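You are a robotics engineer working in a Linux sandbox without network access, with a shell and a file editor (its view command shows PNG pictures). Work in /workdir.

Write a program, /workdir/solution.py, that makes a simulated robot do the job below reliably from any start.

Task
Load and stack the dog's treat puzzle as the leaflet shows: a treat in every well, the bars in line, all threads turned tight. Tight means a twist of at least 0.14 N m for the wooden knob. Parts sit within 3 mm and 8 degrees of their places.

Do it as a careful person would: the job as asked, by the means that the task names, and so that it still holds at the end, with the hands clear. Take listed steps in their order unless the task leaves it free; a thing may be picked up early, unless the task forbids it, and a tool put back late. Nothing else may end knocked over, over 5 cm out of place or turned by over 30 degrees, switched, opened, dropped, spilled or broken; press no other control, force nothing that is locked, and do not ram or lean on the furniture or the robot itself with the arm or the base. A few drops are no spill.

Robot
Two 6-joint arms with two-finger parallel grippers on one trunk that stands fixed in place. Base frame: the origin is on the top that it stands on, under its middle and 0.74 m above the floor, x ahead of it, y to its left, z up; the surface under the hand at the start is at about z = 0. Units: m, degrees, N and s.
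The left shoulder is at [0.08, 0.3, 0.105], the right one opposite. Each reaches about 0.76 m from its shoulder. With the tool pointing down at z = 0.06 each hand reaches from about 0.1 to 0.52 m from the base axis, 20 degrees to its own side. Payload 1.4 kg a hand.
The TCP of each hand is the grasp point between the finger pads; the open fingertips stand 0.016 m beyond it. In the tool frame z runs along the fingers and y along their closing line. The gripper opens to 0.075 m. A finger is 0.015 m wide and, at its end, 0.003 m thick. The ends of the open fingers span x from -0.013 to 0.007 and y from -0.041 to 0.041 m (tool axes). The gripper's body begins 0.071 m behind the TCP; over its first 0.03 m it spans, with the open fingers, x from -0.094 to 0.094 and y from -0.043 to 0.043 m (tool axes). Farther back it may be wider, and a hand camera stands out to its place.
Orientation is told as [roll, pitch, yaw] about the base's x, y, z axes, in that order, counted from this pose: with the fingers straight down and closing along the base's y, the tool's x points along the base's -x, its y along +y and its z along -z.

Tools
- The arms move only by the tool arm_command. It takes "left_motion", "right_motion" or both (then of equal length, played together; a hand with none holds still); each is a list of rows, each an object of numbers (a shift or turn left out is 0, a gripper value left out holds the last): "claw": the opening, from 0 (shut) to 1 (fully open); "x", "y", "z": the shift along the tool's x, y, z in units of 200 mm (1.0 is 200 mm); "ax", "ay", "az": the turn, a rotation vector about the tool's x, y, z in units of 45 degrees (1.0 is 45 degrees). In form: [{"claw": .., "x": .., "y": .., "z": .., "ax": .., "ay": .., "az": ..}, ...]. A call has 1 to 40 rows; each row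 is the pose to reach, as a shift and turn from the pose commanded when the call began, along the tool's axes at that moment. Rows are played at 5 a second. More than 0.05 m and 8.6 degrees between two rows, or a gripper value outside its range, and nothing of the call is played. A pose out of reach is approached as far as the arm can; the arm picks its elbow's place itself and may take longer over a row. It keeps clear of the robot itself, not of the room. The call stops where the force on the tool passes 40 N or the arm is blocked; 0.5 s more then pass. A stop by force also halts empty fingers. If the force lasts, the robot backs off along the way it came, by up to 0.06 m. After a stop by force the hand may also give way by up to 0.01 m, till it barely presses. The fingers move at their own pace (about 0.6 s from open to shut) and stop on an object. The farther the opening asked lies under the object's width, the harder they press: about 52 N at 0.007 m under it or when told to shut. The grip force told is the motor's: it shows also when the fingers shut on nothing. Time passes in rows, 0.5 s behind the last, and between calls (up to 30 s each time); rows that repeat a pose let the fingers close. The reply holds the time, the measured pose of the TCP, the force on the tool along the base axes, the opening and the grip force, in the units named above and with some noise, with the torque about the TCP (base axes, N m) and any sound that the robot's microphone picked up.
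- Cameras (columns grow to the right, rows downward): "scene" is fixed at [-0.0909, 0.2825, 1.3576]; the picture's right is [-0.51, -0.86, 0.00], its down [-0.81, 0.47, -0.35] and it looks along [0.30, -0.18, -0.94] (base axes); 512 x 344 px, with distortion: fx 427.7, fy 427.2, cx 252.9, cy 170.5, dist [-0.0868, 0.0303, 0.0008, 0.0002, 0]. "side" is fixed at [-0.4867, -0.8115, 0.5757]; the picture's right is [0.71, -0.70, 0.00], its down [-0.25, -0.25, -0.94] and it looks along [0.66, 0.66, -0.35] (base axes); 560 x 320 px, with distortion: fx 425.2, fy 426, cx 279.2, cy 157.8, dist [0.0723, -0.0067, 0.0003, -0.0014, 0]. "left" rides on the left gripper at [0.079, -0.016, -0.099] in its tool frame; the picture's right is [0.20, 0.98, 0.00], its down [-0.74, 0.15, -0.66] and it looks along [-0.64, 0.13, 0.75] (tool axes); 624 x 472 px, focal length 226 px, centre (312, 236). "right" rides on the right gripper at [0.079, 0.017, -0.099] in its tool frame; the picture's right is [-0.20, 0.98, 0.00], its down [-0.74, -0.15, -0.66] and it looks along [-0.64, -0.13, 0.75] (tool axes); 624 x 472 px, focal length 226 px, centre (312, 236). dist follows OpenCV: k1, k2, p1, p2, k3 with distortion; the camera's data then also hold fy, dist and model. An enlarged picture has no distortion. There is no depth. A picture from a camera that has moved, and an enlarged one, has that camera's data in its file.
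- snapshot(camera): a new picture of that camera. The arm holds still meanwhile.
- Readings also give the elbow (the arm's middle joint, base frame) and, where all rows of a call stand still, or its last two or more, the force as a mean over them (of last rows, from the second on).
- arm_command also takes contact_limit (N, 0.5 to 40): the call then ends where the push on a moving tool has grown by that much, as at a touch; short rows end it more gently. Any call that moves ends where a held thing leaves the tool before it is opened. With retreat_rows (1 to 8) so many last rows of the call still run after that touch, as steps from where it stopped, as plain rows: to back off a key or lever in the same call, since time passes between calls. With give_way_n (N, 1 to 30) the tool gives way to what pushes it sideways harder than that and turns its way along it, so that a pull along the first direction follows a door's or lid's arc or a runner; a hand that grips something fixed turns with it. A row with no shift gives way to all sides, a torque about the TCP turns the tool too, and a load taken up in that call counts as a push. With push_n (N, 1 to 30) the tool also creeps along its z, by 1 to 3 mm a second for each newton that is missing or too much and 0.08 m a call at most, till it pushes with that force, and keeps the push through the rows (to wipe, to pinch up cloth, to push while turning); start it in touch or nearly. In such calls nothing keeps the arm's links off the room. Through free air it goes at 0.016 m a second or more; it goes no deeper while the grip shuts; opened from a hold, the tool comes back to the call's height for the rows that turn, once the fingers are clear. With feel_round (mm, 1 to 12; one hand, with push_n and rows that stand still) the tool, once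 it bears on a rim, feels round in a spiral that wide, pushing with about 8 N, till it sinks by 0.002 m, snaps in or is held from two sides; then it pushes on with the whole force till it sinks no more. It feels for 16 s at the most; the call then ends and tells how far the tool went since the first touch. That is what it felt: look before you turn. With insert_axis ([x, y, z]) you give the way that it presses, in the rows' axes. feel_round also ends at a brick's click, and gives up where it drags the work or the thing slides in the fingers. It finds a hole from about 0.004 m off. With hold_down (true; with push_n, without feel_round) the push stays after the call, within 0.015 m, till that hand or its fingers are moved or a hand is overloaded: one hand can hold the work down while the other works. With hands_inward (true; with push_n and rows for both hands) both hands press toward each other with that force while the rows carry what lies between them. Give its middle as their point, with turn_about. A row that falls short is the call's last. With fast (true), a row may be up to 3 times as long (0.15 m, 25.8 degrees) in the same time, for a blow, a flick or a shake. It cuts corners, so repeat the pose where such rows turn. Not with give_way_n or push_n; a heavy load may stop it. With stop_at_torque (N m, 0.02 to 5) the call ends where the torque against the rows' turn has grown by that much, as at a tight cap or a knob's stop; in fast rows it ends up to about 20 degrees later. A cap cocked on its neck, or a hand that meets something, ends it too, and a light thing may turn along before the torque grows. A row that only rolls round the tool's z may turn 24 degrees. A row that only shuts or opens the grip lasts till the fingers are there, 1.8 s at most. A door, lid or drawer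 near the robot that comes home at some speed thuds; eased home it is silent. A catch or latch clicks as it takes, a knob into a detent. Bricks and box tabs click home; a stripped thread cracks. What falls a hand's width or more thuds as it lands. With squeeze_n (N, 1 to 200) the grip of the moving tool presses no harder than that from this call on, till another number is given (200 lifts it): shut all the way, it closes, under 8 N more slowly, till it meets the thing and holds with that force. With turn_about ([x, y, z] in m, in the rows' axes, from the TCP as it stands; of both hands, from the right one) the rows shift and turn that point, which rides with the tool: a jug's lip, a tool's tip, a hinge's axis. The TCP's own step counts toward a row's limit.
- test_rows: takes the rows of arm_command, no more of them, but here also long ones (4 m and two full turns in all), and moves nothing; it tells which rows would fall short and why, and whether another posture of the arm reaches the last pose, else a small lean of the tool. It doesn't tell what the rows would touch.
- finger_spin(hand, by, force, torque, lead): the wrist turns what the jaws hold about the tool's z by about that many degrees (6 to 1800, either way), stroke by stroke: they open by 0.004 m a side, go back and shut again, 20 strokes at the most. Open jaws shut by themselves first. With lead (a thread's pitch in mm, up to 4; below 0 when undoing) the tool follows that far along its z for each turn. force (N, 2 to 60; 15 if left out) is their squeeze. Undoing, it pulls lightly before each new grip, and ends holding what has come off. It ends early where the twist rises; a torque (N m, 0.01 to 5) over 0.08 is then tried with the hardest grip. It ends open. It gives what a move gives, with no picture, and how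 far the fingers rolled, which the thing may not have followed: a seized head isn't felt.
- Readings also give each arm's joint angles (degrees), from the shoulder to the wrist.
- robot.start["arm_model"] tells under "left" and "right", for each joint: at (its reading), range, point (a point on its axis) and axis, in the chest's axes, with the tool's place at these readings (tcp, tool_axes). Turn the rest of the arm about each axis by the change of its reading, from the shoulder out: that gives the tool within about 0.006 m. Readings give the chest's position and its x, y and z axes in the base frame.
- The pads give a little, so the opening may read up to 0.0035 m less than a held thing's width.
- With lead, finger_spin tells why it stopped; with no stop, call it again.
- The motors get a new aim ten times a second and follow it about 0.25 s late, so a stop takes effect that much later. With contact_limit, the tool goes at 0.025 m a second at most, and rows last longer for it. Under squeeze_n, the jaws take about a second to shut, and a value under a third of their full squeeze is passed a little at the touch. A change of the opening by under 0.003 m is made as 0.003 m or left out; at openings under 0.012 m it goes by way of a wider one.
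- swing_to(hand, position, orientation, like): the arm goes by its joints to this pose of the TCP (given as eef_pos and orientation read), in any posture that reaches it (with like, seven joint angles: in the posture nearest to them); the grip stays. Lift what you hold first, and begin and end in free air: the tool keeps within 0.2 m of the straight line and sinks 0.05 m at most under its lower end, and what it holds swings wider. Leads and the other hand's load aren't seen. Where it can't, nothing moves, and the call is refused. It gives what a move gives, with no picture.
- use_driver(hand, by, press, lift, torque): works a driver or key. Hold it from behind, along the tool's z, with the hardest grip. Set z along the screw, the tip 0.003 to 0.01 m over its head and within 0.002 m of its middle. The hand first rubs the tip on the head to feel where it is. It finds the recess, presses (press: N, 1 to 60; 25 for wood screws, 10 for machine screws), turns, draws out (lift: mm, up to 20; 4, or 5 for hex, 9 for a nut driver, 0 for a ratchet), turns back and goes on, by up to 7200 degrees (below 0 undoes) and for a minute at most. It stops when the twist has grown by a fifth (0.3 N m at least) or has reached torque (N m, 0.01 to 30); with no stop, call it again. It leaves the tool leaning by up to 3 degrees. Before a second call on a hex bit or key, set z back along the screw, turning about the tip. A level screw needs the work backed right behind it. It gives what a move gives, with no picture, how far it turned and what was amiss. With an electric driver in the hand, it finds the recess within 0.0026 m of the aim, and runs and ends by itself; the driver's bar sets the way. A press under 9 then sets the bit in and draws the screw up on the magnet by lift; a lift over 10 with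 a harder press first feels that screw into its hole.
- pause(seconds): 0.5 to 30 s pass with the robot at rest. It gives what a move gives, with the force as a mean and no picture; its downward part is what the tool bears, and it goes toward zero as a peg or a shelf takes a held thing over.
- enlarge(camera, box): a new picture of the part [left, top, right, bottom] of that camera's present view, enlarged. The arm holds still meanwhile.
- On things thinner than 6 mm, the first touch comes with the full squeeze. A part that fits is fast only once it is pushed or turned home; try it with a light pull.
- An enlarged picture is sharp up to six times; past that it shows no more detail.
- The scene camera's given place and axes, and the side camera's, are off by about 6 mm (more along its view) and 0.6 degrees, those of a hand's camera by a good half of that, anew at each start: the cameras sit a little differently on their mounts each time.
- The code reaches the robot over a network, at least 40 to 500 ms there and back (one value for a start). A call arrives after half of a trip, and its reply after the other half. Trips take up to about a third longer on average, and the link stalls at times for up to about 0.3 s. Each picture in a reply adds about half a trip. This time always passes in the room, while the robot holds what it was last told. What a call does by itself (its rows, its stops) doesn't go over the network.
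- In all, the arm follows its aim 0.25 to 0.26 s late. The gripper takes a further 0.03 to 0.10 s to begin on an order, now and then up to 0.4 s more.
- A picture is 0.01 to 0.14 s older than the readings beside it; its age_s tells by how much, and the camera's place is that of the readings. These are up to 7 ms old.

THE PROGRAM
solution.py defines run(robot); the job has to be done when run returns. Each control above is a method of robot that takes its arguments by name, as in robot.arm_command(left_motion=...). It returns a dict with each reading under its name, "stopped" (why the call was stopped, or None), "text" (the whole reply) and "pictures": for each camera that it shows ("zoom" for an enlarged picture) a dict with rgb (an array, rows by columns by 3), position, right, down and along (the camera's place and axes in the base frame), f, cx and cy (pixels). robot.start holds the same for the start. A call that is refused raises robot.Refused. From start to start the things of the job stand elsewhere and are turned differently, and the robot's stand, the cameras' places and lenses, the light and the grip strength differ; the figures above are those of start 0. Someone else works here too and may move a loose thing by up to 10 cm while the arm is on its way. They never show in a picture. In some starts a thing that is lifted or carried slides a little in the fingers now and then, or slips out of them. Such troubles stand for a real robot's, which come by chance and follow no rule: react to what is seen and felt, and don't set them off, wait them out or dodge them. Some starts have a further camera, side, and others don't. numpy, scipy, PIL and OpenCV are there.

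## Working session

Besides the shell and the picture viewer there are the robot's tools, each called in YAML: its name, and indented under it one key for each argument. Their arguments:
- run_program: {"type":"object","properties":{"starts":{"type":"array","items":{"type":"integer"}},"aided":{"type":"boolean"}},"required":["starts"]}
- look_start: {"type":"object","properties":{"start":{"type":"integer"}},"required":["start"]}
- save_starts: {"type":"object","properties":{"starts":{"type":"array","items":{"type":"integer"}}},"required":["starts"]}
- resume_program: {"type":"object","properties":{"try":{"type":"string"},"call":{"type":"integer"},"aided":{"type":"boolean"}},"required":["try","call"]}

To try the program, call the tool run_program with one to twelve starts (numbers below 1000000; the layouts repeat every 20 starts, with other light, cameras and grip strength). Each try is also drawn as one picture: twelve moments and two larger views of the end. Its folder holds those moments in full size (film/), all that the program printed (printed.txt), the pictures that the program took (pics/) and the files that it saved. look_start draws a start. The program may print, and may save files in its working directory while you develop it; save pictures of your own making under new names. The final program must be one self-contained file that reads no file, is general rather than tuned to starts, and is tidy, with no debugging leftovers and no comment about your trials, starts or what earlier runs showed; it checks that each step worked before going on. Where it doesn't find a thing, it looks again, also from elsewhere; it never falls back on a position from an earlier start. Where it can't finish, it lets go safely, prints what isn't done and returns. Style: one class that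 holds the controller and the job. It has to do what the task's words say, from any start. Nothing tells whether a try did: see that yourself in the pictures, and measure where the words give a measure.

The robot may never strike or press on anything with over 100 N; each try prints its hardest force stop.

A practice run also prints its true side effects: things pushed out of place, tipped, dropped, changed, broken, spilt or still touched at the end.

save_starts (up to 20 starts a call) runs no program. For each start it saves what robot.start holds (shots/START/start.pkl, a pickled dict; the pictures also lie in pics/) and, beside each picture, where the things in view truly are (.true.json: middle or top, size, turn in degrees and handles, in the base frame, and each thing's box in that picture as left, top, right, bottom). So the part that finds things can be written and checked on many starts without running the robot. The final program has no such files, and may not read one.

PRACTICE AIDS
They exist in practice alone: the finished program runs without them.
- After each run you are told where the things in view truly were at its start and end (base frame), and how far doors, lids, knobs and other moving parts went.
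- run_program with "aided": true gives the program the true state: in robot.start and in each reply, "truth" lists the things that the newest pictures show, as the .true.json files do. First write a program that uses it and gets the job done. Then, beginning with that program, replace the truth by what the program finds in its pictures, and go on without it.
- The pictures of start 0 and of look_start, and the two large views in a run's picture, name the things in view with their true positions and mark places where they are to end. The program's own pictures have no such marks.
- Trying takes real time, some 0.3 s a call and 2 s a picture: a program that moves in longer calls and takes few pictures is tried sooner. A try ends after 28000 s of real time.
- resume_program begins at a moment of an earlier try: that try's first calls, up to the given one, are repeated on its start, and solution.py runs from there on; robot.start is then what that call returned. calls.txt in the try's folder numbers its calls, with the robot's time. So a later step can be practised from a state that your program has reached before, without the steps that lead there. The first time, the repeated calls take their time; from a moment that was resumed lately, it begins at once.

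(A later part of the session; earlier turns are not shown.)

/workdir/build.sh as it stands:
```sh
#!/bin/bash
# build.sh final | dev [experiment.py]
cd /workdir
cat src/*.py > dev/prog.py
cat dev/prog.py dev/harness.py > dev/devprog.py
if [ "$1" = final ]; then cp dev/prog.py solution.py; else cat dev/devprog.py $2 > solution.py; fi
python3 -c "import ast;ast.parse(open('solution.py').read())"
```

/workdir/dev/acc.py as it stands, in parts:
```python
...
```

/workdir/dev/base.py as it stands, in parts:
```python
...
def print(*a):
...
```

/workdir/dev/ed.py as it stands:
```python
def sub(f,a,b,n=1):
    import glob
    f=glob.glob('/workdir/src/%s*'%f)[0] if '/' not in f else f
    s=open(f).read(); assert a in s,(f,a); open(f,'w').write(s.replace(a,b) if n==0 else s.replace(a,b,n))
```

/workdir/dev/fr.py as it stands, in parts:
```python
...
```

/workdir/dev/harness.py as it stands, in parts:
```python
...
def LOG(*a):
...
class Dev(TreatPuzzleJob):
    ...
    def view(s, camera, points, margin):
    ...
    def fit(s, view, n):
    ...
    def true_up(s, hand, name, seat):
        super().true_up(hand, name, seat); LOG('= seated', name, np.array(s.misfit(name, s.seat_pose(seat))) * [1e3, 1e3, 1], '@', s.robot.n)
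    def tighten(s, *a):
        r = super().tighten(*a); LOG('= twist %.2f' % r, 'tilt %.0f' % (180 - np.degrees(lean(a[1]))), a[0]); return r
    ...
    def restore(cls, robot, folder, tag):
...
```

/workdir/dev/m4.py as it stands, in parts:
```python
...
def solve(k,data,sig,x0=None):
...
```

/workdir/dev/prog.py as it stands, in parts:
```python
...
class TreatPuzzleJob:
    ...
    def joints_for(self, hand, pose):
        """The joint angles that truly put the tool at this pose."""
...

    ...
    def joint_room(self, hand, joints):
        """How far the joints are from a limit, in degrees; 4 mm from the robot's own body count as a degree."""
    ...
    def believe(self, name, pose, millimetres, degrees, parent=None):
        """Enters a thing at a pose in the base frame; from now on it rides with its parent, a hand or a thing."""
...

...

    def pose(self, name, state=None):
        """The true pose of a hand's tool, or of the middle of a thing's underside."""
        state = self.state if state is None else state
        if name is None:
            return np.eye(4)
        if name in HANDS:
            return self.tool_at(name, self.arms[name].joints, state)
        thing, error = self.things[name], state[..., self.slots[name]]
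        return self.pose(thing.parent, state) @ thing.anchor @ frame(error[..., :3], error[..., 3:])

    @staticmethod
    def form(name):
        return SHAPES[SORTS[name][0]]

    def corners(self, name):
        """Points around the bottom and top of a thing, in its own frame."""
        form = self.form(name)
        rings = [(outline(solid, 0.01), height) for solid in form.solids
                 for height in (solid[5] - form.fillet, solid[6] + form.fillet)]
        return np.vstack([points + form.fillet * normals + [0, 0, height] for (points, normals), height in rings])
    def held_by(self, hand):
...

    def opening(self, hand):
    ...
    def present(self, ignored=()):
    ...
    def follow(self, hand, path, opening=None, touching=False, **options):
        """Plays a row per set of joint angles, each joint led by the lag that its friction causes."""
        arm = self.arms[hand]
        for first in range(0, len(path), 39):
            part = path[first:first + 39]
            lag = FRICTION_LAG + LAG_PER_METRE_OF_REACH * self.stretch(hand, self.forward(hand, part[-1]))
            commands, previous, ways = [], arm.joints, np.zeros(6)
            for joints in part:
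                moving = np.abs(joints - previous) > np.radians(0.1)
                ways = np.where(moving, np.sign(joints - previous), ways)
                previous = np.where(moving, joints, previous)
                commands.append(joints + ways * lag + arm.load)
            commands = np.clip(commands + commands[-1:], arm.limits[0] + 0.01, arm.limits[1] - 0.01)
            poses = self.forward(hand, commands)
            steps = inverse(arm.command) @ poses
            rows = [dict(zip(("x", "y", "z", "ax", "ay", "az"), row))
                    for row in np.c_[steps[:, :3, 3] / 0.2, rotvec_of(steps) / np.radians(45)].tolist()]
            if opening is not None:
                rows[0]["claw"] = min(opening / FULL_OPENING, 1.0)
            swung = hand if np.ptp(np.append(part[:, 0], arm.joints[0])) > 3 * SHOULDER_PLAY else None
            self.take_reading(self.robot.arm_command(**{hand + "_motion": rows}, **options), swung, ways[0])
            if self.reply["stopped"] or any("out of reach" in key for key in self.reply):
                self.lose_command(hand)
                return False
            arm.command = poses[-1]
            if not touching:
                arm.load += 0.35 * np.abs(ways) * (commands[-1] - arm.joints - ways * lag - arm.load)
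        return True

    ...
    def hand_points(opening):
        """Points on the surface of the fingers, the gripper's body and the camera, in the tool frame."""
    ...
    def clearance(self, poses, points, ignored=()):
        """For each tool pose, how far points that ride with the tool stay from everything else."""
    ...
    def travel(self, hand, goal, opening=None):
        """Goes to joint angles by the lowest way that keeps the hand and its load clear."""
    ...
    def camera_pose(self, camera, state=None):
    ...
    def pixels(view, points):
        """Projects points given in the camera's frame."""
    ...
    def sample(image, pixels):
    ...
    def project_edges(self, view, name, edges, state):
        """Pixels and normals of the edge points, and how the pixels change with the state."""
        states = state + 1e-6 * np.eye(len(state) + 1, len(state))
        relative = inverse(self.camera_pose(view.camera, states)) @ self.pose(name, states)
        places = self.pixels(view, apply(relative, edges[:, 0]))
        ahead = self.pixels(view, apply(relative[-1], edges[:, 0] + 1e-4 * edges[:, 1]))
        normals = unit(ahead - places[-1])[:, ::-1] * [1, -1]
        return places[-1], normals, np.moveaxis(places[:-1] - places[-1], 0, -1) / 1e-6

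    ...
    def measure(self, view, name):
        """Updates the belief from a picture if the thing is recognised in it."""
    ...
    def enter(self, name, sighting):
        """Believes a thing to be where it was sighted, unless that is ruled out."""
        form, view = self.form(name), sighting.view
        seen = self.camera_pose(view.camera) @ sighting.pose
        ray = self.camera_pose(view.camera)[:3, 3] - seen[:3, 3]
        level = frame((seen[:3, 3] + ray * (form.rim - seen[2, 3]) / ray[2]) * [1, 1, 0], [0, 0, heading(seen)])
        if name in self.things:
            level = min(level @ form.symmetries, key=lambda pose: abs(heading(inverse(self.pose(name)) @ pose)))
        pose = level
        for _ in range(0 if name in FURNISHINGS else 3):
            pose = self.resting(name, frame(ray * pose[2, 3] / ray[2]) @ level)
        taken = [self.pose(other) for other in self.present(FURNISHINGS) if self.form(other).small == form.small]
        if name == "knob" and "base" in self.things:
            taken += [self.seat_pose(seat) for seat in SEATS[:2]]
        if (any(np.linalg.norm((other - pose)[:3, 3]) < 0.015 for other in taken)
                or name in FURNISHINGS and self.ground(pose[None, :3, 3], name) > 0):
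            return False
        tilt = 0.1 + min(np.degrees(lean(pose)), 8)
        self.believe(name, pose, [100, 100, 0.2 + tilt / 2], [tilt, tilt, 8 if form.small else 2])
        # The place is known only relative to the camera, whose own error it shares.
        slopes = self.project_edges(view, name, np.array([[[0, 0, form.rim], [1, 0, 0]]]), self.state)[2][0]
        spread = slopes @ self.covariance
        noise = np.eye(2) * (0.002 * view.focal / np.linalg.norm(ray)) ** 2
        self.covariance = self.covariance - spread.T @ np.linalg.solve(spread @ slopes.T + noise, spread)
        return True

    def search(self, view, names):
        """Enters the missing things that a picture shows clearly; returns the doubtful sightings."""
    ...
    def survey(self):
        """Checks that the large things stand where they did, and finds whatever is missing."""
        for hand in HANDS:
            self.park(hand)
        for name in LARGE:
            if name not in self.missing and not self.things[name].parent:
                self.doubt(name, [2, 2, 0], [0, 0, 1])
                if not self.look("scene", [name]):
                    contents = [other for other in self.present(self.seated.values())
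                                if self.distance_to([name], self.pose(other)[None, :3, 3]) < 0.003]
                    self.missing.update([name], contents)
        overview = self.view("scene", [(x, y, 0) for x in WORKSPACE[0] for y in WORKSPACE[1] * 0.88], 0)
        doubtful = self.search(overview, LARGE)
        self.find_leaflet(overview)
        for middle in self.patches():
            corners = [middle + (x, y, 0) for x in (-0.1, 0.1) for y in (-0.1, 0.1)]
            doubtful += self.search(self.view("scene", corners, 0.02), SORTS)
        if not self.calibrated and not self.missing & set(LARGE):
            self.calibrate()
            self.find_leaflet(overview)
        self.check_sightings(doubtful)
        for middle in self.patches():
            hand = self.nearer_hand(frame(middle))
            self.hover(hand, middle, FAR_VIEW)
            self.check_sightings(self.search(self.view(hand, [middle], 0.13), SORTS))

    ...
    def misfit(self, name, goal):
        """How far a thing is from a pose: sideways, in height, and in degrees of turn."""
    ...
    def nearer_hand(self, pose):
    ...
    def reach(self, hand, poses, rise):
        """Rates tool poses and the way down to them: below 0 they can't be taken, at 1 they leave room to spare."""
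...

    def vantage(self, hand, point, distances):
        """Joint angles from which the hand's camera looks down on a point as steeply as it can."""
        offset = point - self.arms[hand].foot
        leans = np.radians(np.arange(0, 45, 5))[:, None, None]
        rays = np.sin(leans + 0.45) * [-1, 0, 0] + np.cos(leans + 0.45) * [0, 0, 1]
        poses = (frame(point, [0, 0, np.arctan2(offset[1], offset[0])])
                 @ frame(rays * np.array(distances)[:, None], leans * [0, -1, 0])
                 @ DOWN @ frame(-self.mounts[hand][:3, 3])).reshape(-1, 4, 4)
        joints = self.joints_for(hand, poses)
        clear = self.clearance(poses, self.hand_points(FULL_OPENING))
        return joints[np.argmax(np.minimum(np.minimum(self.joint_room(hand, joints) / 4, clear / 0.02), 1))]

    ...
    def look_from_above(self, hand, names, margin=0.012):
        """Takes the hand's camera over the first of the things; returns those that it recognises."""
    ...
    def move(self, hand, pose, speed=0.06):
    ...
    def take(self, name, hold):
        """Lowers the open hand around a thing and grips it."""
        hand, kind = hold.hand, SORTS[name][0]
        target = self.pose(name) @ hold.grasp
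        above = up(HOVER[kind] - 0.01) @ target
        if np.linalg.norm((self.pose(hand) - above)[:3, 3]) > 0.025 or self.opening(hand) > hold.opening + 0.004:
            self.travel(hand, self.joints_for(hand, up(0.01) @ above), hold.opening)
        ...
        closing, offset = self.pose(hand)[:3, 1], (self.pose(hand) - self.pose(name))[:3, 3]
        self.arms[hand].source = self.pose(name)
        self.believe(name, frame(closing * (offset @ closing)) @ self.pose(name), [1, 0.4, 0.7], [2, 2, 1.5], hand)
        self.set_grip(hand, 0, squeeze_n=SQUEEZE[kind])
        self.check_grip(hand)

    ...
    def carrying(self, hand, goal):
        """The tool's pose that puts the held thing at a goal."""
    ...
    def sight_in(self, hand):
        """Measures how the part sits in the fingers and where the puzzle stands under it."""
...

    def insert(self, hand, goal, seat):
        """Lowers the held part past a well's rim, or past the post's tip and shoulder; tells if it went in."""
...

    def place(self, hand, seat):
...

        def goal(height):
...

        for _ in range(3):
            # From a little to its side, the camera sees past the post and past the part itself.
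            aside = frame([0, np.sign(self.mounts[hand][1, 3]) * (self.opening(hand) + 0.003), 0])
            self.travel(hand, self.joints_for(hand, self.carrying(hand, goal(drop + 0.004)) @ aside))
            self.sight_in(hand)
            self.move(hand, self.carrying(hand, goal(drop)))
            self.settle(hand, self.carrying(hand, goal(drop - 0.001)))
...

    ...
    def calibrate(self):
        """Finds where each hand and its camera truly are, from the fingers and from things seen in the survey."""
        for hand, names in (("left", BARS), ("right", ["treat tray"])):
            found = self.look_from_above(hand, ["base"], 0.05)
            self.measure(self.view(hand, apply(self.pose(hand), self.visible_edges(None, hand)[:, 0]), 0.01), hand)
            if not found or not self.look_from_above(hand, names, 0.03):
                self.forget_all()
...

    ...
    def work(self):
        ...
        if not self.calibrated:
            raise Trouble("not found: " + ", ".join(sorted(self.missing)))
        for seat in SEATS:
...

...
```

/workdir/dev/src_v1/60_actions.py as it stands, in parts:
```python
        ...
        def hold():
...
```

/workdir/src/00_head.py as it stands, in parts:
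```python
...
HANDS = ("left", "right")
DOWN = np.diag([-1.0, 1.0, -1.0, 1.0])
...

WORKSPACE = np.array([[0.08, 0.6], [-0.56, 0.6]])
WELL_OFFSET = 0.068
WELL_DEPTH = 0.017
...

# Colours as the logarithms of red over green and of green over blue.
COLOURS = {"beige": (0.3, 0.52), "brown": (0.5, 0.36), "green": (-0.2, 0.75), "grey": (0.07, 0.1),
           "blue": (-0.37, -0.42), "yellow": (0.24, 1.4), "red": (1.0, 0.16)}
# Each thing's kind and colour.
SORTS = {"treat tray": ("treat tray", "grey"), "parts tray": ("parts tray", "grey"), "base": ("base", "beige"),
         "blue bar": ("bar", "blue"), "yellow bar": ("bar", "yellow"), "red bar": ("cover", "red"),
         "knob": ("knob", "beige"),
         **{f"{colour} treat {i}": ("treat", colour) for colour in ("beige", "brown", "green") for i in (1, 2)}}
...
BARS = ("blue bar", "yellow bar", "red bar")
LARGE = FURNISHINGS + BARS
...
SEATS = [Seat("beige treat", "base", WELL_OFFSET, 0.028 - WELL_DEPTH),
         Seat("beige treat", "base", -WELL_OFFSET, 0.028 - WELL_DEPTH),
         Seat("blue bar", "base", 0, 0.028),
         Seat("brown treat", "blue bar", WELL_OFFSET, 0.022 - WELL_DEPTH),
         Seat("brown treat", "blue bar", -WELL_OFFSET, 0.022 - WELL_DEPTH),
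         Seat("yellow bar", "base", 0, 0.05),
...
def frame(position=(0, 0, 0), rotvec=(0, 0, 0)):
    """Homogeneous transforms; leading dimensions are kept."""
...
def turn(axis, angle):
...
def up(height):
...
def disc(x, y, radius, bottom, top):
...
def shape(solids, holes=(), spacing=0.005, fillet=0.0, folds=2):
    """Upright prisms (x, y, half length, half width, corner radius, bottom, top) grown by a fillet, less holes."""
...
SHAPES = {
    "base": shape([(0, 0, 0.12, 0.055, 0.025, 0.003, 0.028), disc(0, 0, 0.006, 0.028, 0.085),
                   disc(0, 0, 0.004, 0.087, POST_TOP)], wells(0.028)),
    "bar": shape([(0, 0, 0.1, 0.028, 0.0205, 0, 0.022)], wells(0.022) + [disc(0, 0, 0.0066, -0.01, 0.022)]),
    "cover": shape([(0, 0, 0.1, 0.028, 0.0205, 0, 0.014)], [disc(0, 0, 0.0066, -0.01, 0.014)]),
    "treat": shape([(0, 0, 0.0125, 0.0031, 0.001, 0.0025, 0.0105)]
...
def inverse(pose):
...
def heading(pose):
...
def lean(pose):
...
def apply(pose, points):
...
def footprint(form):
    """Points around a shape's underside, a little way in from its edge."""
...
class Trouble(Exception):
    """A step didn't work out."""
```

```bash
cd /workdir && export OMP_NUM_THREADS=1 OPENBLAS_NUM_THREADS=1 && cat > dev/a5.py <<'E'
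import sys; sys.path.insert(0,'dev')
from fr import *
import re,glob
np.set_printoptions(precision=2)
def vt(m): return np.array(re.search(r'vs truth \[(.*?)\]',m).group(1).split(),float)
C=[];TOP=[]
for folder in sorted(glob.glob('runs/02[34]_*')):
    L=open(folder+'/log.txt').read().split('\n')
    for i,l in enumerate(L):
        if not l.startswith('> place'): continue
        sees=[(int(m.split()[1]),m) for m in L[i:i+95] if m.startswith('  see')]; hand=l.split()[2]
        if 'knob' not in sees[0][1] or 'base' not in sees[1][1]: continue
        j0,v0,name=Dev.restore(SimpleNamespace(),folder,'f%03d'%(sees[0][0])); j0.__class__=TreatPuzzleJob
        j1,v,n=Dev.restore(SimpleNamespace(),folder,'f%03d'%(sees[0][0]+1)); T=j1.pose(hand); R=turn('z',-heading(T@DOWN))[:3,:3]
        before=j1.pose(name)[:3,3]; j1.__class__=TreatPuzzleJob; j1.measure(v,n); sh=(j1.pose(name)[:3,3]-before)*1e3
        t=before*1e3-(vt(sees[0][1])+sh-vt(sees[1][1])+[0,0,.5])
        P=j0.pose(name); j0.believe(name,P@turn('z',heading(T@DOWN)-heading(P)),[1.4,.4,1.2],[2,2.8,1.5],hand)
        C.append((j0,v0,name,R,t))
        taps=[re.search(r'err \[(.*?)\]',m).group(1).split()[2] for m in L[i:i+95][:[k for k,m in enumerate(L[i:i+95]) if 'grip' in m][0]] if ' T [' in m]
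        if len(sys.argv)<2: print(folder[14:],sees[0][0],'tilt %.0f'%(180-np.degrees(lean(T))),j1.opening(hand),'prior',R@(P[:3,3]*1e3-t),'post',R@(before*1e3-t),sees[0][1].split()[-1],taps)
for a in sys.argv[1:]:
    r1,b1,t1,r2,b2,f=np.array(eval(a))/1e3
    SHAPES['knob']=shape([disc(0,0,r1-f,b1+f,t1-f),disc(0,0,r2-f,b2+f,.016)],spacing=.0015,fillet=f,folds=12)
    D=[]
    for j,v,n,R,t in C:
        q,st,_=j.fit(v,n); P=j.pose(n,st); D.append(np.r_[R@(P[:3,3]*1e3-t),np.degrees((R@P[:3,2])[0]),q])
    print(a,len(D),np.mean(D,0),np.std(D,0),flush=True)
E
python3 dev/a5.py | sed 's/  */ /g; s/\[ /[/g'; python3 dev/a5.py 17.5,15,31.5,12,-.8,3; grep -h -B8 "held thing left" runs/02[34]*/log.txt | grep -E "^> (take|place)" | cut -c1-30
```

```text
11 302 tilt 19 0.0346 prior [-1.33 0.28 -1.38] post [-0.74 0.35 1.05] 1 ['3.1']
14 205 tilt 10 0.0347 prior [0.48 0.01 -1.2 ] post [0.52 0.08 -0.92] 0 ['2.']
15 216 tilt 20 0.0346 prior [-1.25 -0.46 -2.25] post [0.06 -0.31 0.52] 0 ['3.']
2 209 tilt 10 0.0347 prior [0.45 -0.8 -0.29] post [1.03 -0.76 0.04] 0 ['2.7']
3 236 tilt 10 0.0347 prior [0.5 -0.26 -3.06] post [1.02 -0.23 -0.57] 0 ['2.8']
4 274 tilt 9 0.0346 prior [159.54 342.48 103.41] post [160.64 342.55 104.85] 0 ['2.8']
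5 258 tilt 20 0.0348 prior [-2.26 -0.67 -3.19] post [-1.15 -0.61 -0.34] 0 ['6.8', '3.9']
7 246 tilt 20 0.0345 prior [-0.35 -0.73 0.06] post [-0.53 -0.58 1.68] 1 ['3.2']
17 221 tilt 0 0.0348 prior [0.37 0.24 -0.3 ] post [0.93 0.17 -1.45] 0 ['5.']
21 241 tilt 10 0.035 prior [-0.1 -0.22 -0.72] post [0.36 -0.27 -0.57] 0 ['1.8']
26 244 tilt 10 0.0348 prior [-1.1 0.98 -0.03] post [-0.63 0.77 -0.61] 1 ['3.9']
29 283 tilt 20 0.0348 prior [-1.65 0.21 0.24] post [-0.97 0.27 1.05] 1 ['8.1', '7.4', '8.2', '8.1', '3.8']
30 336 tilt 30 0.0348 prior [0.08 0.27 3.11] post [-1.23 0.31 2.4 ] 0 ['4.']
32 237 tilt 10 0.0347 prior [1.01 -0.24 -3. ] post [0.81 -0.18 -1.45] 0 ['2.']
39 337 tilt 10 0.0347 prior [-0.73 -0.29 -2.72] post [0.11 -0.41 -1.72] 1 ['1.4']
48 258 tilt 10 0.035 prior [-0.36 -0.72 0.7 ] post [0.39 -0.7 -0.14] 0 ['2.3']
58 319 tilt 20 0.0347 prior [-0.86 -0.21 0.34] post [-0.68 -0.1 0.54] 0 ['7.', '7.3', '7.4', '2.9']
17.5,15,31.5,12,-.8,3 17 [ 9.44 20.02  6.14  0.24  0.82] [37.84 80.65 24.68  1.27  0.07]
> take brown treat 1 @ 79 t 18
> take beige treat 1 @ 35 t 90
> place right @ 39 t 99.3
> take brown treat 2 @ 104 t 2
> take green treat 2 @ 178 t 4
> place left @ 182 t 450.2
> take red bar @ 269 t 632.0
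> take red bar @ 294 t 674.5
> place left @ 299 t 684.2
```

```bash
cd /workdir && export OMP_NUM_THREADS=1 OPENBLAS_NUM_THREADS=1 && cat > dev/c1.py <<'E'
import sys; sys.path.insert(0,'dev')
from fr import *
import glob,collections,re
np.set_printoptions(precision=2)
D=collections.defaultdict(list)
for folder in sorted(glob.glob(sys.argv[1])):
    done=set(); cnt=collections.Counter()
    for l in open(folder+'/log.txt'):
        m=re.match(r'  see (\d+) (\w) (\D+(?: \d)?) \d+ q=(\S+)',l)
        if not m: continue
        k=cnt[m.group(1)]; cnt[m.group(1)]+=1
        if float(m.group(4))<.7 or m.group(3) not in SORTS or (m.group(2),SORTS[m.group(3)]) in done: continue
        j,v,n=Dev.restore(SimpleNamespace(),folder,'f%03d'%int(m.group(1))+'b'*k); j.__class__=TreatPuzzleJob
        if j.things[n].parent in HANDS: continue
        done.add((m.group(2),SORTS[n]))
        if m.group(2)!='s' and n in LARGE: continue
        j.measure(v,n); form=j.form(n); logs=np.log(v.rgb+5)
        rings=(1,.75,.5) if n=='treat tray' else (1,)
        top=np.vstack([s*footprint(form) for s in rings])+[0,0,form.height]
        u=np.median(j.sample(logs,j.pixels(v,apply(inverse(j.camera_pose(v.camera))@j.pose(n),top))[None])[0],axis=0)
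        c=min(COLOURS,key=lambda c:np.linalg.norm(np.diff(u)+COLOURS[c]))
        D[SORTS[n],m.group(2)=='s'].append(-np.diff(u))
        if c!=SORTS[n][1]: print('wrong',folder[5:],m.groups()[:3],c,-np.diff(u))
for k in sorted(D): print(k,len(D[k]),np.median(D[k],0),np.min(D[k],0),np.max(D[k],0))
E
python3 dev/c1.py 'runs/02[34]_*'
```

```text
wrong 023_start3 ('247', 'l', 'knob') grey [0.21 0.28]
wrong 024_start29 ('47', 's', 'yellow bar') beige [0.2  0.84]
wrong 024_start29 ('48', 's', 'red bar') brown [0.67 0.09]
wrong 024_start30 ('47', 's', 'red bar') brown [0.69 0.15]
(('bar', 'blue'), True) 18 [-0.34 -0.41] [-0.5  -0.51] [-0.17 -0.3 ]
(('bar', 'yellow'), True) 18 [0.23 1.37] [0.16 0.84] [0.29 1.59]
(('base', 'beige'), True) 18 [0.3  0.47] [0.22 0.43] [0.33 0.56]
(('cover', 'red'), True) 17 [0.99 0.16] [0.67 0.09] [1.09 0.25]
(('knob', 'beige'), False) 30 [0.3  0.45] [0.21 0.28] [0.38 0.59]
(('knob', 'beige'), True) 18 [0.3  0.47] [0.23 0.37] [0.35 0.58]
(('parts tray', 'grey'), True) 17 [0.09 0.13] [-0.01  0.08] [0.16 0.2 ]
(('treat', 'beige'), False) 23 [0.28 0.53] [0.23 0.46] [0.34 0.63]
(('treat', 'beige'), True) 18 [0.27 0.53] [0.19 0.46] [0.3 0.6]
(('treat', 'brown'), False) 26 [0.47 0.35] [0.43 0.31] [0.57 0.47]
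(('treat', 'brown'), True) 18 [0.48 0.33] [0.39 0.27] [0.51 0.43]
(('treat', 'green'), False) 27 [-0.21  0.76] [-0.25  0.68] [-0.14  0.88]
(('treat', 'green'), True) 17 [-0.21  0.73] [-0.28  0.67] [-0.18  0.81]
(('treat tray', 'grey'), True) 18 [0.06 0.12] [-0.02  0.08] [0.11 0.19]
```

```bash
cd /workdir && python3 - <<'E'
import sys,re; sys.path.insert(0,'dev')
from ed import sub
sub('00','''# Colours as the logarithms of red over green and of green over blue.
COLOURS = {"beige": (0.3, 0.52), "brown": (0.5, 0.36), "green": (-0.2, 0.75), "grey": (0.07, 0.1),
           "blue": (-0.37, -0.42), "yellow": (0.24, 1.4), "red": (1.0, 0.16)}''','''# Colours as the logarithms of red over green and of green over blue; the glossy bars' are taken pale, as in glare.
COLOURS = {"beige": (0.28, 0.5), "brown": (0.49, 0.35), "green": (-0.2, 0.75), "grey": (0.06, 0.1),
           "blue": (-0.25, -0.33), "yellow": (0.2, 0.95), "red": (0.72, 0.1)}''')
sub('10','''    def pose(self, name, state=None):''','''    def nudged(self, state):
        """A state with each of its entries nudged in turn, and last as it is: for taking slopes."""
        return state + NUDGE * np.eye(len(state) + 1, len(state))

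    def observe(self, slopes, misses, noise):
        """A filter update from a few measured numbers."""
        spread = slopes @ self.covariance
        gain = np.linalg.solve(spread @ slopes.T + noise ** 2 * np.eye(len(slopes)), spread).T
        self.state, self.covariance = self.state + gain @ misses, self.covariance - gain @ spread

    def pose(self, name, state=None):'''.replace('    def nudged(self, state)','    @staticmethod\n    def nudged(state)'))
sub('00','\nWORKSPACE =','NUDGE = 1e-6\n\nWORKSPACE =')
sub('30','states = state + 1e-6 * np.eye(len(state) + 1, len(state))','states = self.nudged(state)')
sub('30','0, -1) / 1e-6','0, -1) / NUDGE')
sub('40','''        spread = slopes @ self.covariance
        noise = np.eye(2) * (0.002 * view.focal / np.linalg.norm(ray)) ** 2
        self.covariance = self.covariance - spread.T @ np.linalg.solve(spread @ slopes.T + noise, spread)
''','''        self.observe(slopes, np.zeros(2), 0.002 * view.focal / np.linalg.norm(ray))
''')
sub('40','if not self.calibrated and not self.missing & set(LARGE):','if not self.calibrated and "base" not in self.missing:')
sub('20','''                arm.load += 0.35 * np.abs(ways) * (commands[-1] - arm.joints - ways * lag - arm.load)
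''','''                arm.load += 0.35 * np.abs(ways) * np.clip(part[-1] - arm.joints, -0.025, 0.025)
''') if 0 else None
sub('20','''arm.load += 0.35 * np.abs(ways) * (commands[-1] - arm.joints - ways * lag - arm.load)''','''misses = commands[-1] - arm.joints - ways * lag - arm.load
                arm.load += 0.35 * np.abs(ways) * np.clip(misses, -0.025, 0.025)''')
sub('70','''        for hand, names in (("left", BARS), ("right", ["treat tray"])):
''','''        if "base" in self.missing:
            raise Trouble("the base can't be found")
        for hand in HANDS:
            names = [name for name in self.present() if name in (*BARS, "treat tray")
                     and self.nearer_hand(self.pose(name)) == hand]
''')
sub('70','if not found or not self.look_from_above(hand, names, 0.03):','if not found or names and not self.look_from_above(hand, names, 0.03):')
sub('70','''            raise Trouble("not found: " + ", ".join(sorted(self.missing)))''','''            self.calibrate()''')
sub('50','''    def vantage(self''','''    def beside(self, hand, pose):
        """Joint angles a little to the side of a pose, from where the camera sees past the held part."""
        step = np.sign(self.mounts[hand][1, 3]) * (self.opening(hand) + 0.003) * pose[:3, 1]
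        poses = frame(turn("z", np.radians([0, 180, 45, -45, 135, -135]))[:, :3, :3] @ step) @ pose
        joints = self.joints_for(hand, poses)
        clear = self.clearance(poses, self.hand_points(self.opening(hand)), [self.held_by(hand)])
        return joints[np.argmax(np.minimum(np.minimum(self.joint_room(hand, joints) / 2, clear / 0.005), 1))]

    def vantage(self''')
sub('60','''            # From a little to its side, the camera sees past the post and past the part itself.
            aside = frame([0, np.sign(self.mounts[hand][1, 3]) * (self.opening(hand) + 0.003), 0])
            self.travel(hand, self.joints_for(hand, self.carrying(hand, goal(drop + 0.004)) @ aside))
            self.sight_in(hand)
''','''            self.travel(hand, self.beside(hand, self.carrying(hand, goal(drop + 0.004))))
            self.sight_in(hand)
            if name == "knob":
                self.touch_down(hand, goal(0), drop)
''')
sub('60','''    def insert(self''','''    def touch_down(self, hand, goal, drop):
        """Stands the held knob on the cover beside the post, which tells exactly how deep it sits in the fingers."""
        spots = frame(np.outer([0.035, -0.035], self.pose("base")[:3, 0])) @ goal
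        spot = max(spots, key=lambda spot: self.reach(hand, self.carrying(hand, spot), drop))
        self.move(hand, self.carrying(hand, up(drop) @ spot))
        self.sink(hand, up(-0.004) @ spot)
        states = self.nudged(self.state)
        heights = (inverse(self.pose("base", states)) @ self.pose("knob", states))[:, 2, 3]
        self.observe((heights[None, :-1] - heights[-1]) / NUDGE, [SEATS[-1].height - heights[-1]], 0.0002)
        self.move(hand, self.carrying(hand, up(drop) @ spot))

    def insert(self''')
sub('60','''        self.arms[hand].source = self.pose(name)
        self.believe(name, frame(closing * (offset @ closing)) @ self.pose(name), [1, 0.4, 0.7], [2, 2, 1.5], hand)
''','''        self.arms[hand].source = source = self.pose(name) @ turn("z", heading(hold.grasp @ DOWN) * (name == "knob"))
        self.believe(name, frame(closing * (offset @ closing)) @ source, [1, 0.4, 0.7], [2, 2, 1.5], hand)
''')
sub('dev/harness.py','''    def tighten(s, *a):''','''    def observe(s, slopes, misses, noise):
        if len(slopes) == 1: b = s.pose('knob'); super().observe(slopes, misses, noise); LOG('= touch %.1f' % (misses[0] * 1e3), (s.pose('knob') - b)[:3, 3] * 1e3)
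        else: super().observe(slopes, misses, noise)
    def sink(s, hand, goal, tries=1):
        n = s.robot.n; r = super().sink(hand, goal, tries)
        if s.robot.n - n > 1 or not r or tries > 5: LOG('= sink', s.held_by(hand), r, s.robot.n - n, 'calls', np.array(s.misfit(s.held_by(hand), goal))[:2] * 1e3, '@', s.robot.n)
        return r
    def tighten(s, *a):''')
sub('dev/harness.py',"'sink', ","")
E
./build.sh dev; python3 dev/acc.py runs/024* | sed 's/wo.*//'; for s in 58 48; do ./L 024_$s "^= |> place" | tr '\n' ' ' | sed 's/ t [0-9.]*//g; s/> place//g; s/= seated//g'; echo; done
```

```text
024_start16 
024_start17 be(0.7,0.5|0) be(-0.7,-0.5|1) bl(0.2,-1.0|0) br(0.9,-0.5|0) br(0.5,-1.2|0) ye(0.0,0.0|0) gr(0.1,-1.7|0) gr(0.3,-0.2|0) re(1.2,-0.7|0) 
024_start21 be(-0.7,-0.5|0) be(-0.3,0.2|1) bl(0.2,-1.0|0) br(-0.4,-1.4|1) br(-0.1,-0.7|0) ye(0.2,-1.0|0) gr(-0.2,-2.4|1) gr(-1.1,-1.0|0) re(0.2,-1.0|0) 
024_start26 be(0.0,0.1|1) be(-0.0,-0.1|0) bl(0.5,-0.9|1) br(-0.5,0.8|1) br(0.9,-1.7|0) ye(1.4,-0.4|0) gr(0.4,1.3|1) gr(1.8,-1.2|1) re(-0.5,0.9|0) 
024_start29 be(0.8,0.4|0) be(-0.8,-0.4|0) bl(0.3,1.0|0) br(0.8,0.4|0) br(0.4,0.3|1) ye(1.2,0.7|0) gr(1.8,0.1|-1) gr(0.4,0.3|1) re(1.0,-0.3|0) 
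024_start30 be(0.0,-1.2|0) be(1.0,-0.8|1) bl(0.0,-1.0|0) br(0.0,-1.8|1) br(1.0,-1.2|0) ye(0.0,-1.0|0) gr(-2.0,0.2|1) gr(1.0,-2.2|2) re(1.0,0.0|0) 
024_start32 be(1.4,-0.7|0) be(-0.5,0.2|0) bl(-0.9,0.5|-1) br(1.8,0.1|2) br(-1.3,0.7|0) ye(0.0,0.0|0) gr(0.9,0.6|0) gr(1.0,0.6|0) re(0.5,0.9|-1) 
024_start39 be(-0.4,0.8|0) be(0.5,0.2|0) bl(1.0,-0.1|0) br(0.5,0.2|1) br(-0.4,0.8|0) ye(1.1,0.9|0) gr(0.6,1.2|0) gr(-1.4,0.9|0) re(1.0,-0.1|0) 
024_start48 be(1.0,0.8|0) be(-1.0,0.2|0) bl(-0.0,1.0|0) br(-2.0,1.2|0) br(-1.0,1.8|0) ye(0.0,0.0|-1) gr(-1.0,-0.8|-1) gr(-0.0,-0.2|1) re(-0.0,1.0|-1) 
024_start58 be(0.4,0.1|0) be(1.6,0.1|0) bl(0.0,0.0|0) br(0.7,-1.0|0) br(-1.7,0.9|3) ye(-1.0,-0.1|0) gr(-0.4,-0.1|0) gr(0.4,0.1|1) re(0.1,-1.0|0) 
 right @ 28  left @ 59  beige treat 2 [0.9 -0. 0.6] @ 71  right @ 78  beige treat 1 [1.6 -0.1 0.4] @ 92  left @ 99  blue bar [0.3 0.1 0.2] @ 112  right @ 119  left @ 147  brown treat 1 [0.9 -0. 0.1] @ 172  right @ 179  brown treat 2 [1.6 0.1 2.6] @ 193  left @ 200  yellow bar [0.5 0.1 0.1] @ 219  right @ 226  left @ 253  green treat 2 [0.3 -0.1 0.3] @ 274  right @ 281  green treat 1 [1.2 0.1 0.5] @ 291  left @ 298  red bar [0.7 -0.1 0.1] @ 310  right @ 317  knob [0.7 7.7 0.1] @ 341 = twist 0.37 tilt 0 left = knob [0.2 -0.4] 
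 right @ 33  beige treat 1 [0.2 0. 0.4] @ 46  right @ 52  beige treat 2 [0.8 0. 0. ] @ 67  left @ 74  blue bar [1.1 0.2 0.1] @ 85  right @ 92  brown treat 1 [1.1 0.1 0.2] @ 108  right @ 125  right @ 145  brown treat 2 [0.8 0. 0.5] @ 157  left @ 164  yellow bar [0.8 0.1 0.4] @ 175  right @ 182  green treat 2 [1. 0. 0.9] @ 198  right @ 215  green treat 1 [1.1 0.1 1.3] @ 230  left @ 237  red bar [0.5 0. 0.5] @ 249  right @ 256  knob [0.5 7.6 0.1] @ 266 = twist 0.29 tilt 0 left = knob [0.2 0.8] 
```

```bash
cd /workdir && ls && wc -l src/*.py && cat build.sh && ls runs | tail -30
```

```text
A
L
build.sh
dev
mont.py
pics
runs
shots
solution.py
src
start0
view
  247 src/00_head.py
  183 src/10_core.py
  141 src/20_motion.py
  173 src/30_vision.py
  176 src/40_survey.py
  114 src/50_plan.py
  300 src/60_actions.py
   81 src/70_job.py
    3 src/99_run.py
 1418 total
#!/bin/bash
# build.sh final | dev [experiment.py]
cd /workdir
cat src/*.py > dev/prog.py
cat dev/prog.py dev/harness.py > dev/devprog.py
if [ "$1" = final ]; then cp dev/prog.py solution.py; else cat dev/devprog.py $2 > solution.py; fi
python3 -c "import ast;ast.parse(open('solution.py').read())"
018_start12
018_start19
018_start28
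018_start6
018_start9
019_start0
019_start13
019_start14
019_start5
020_start13
021_start13
022_start13
023_start11
023_start14
023_start15
023_start2
023_start3
023_start4
023_start5
023_start7
024_start16
024_start17
024_start21
024_start26
024_start29
024_start30
024_start32
024_start39
024_start48
024_start58
```

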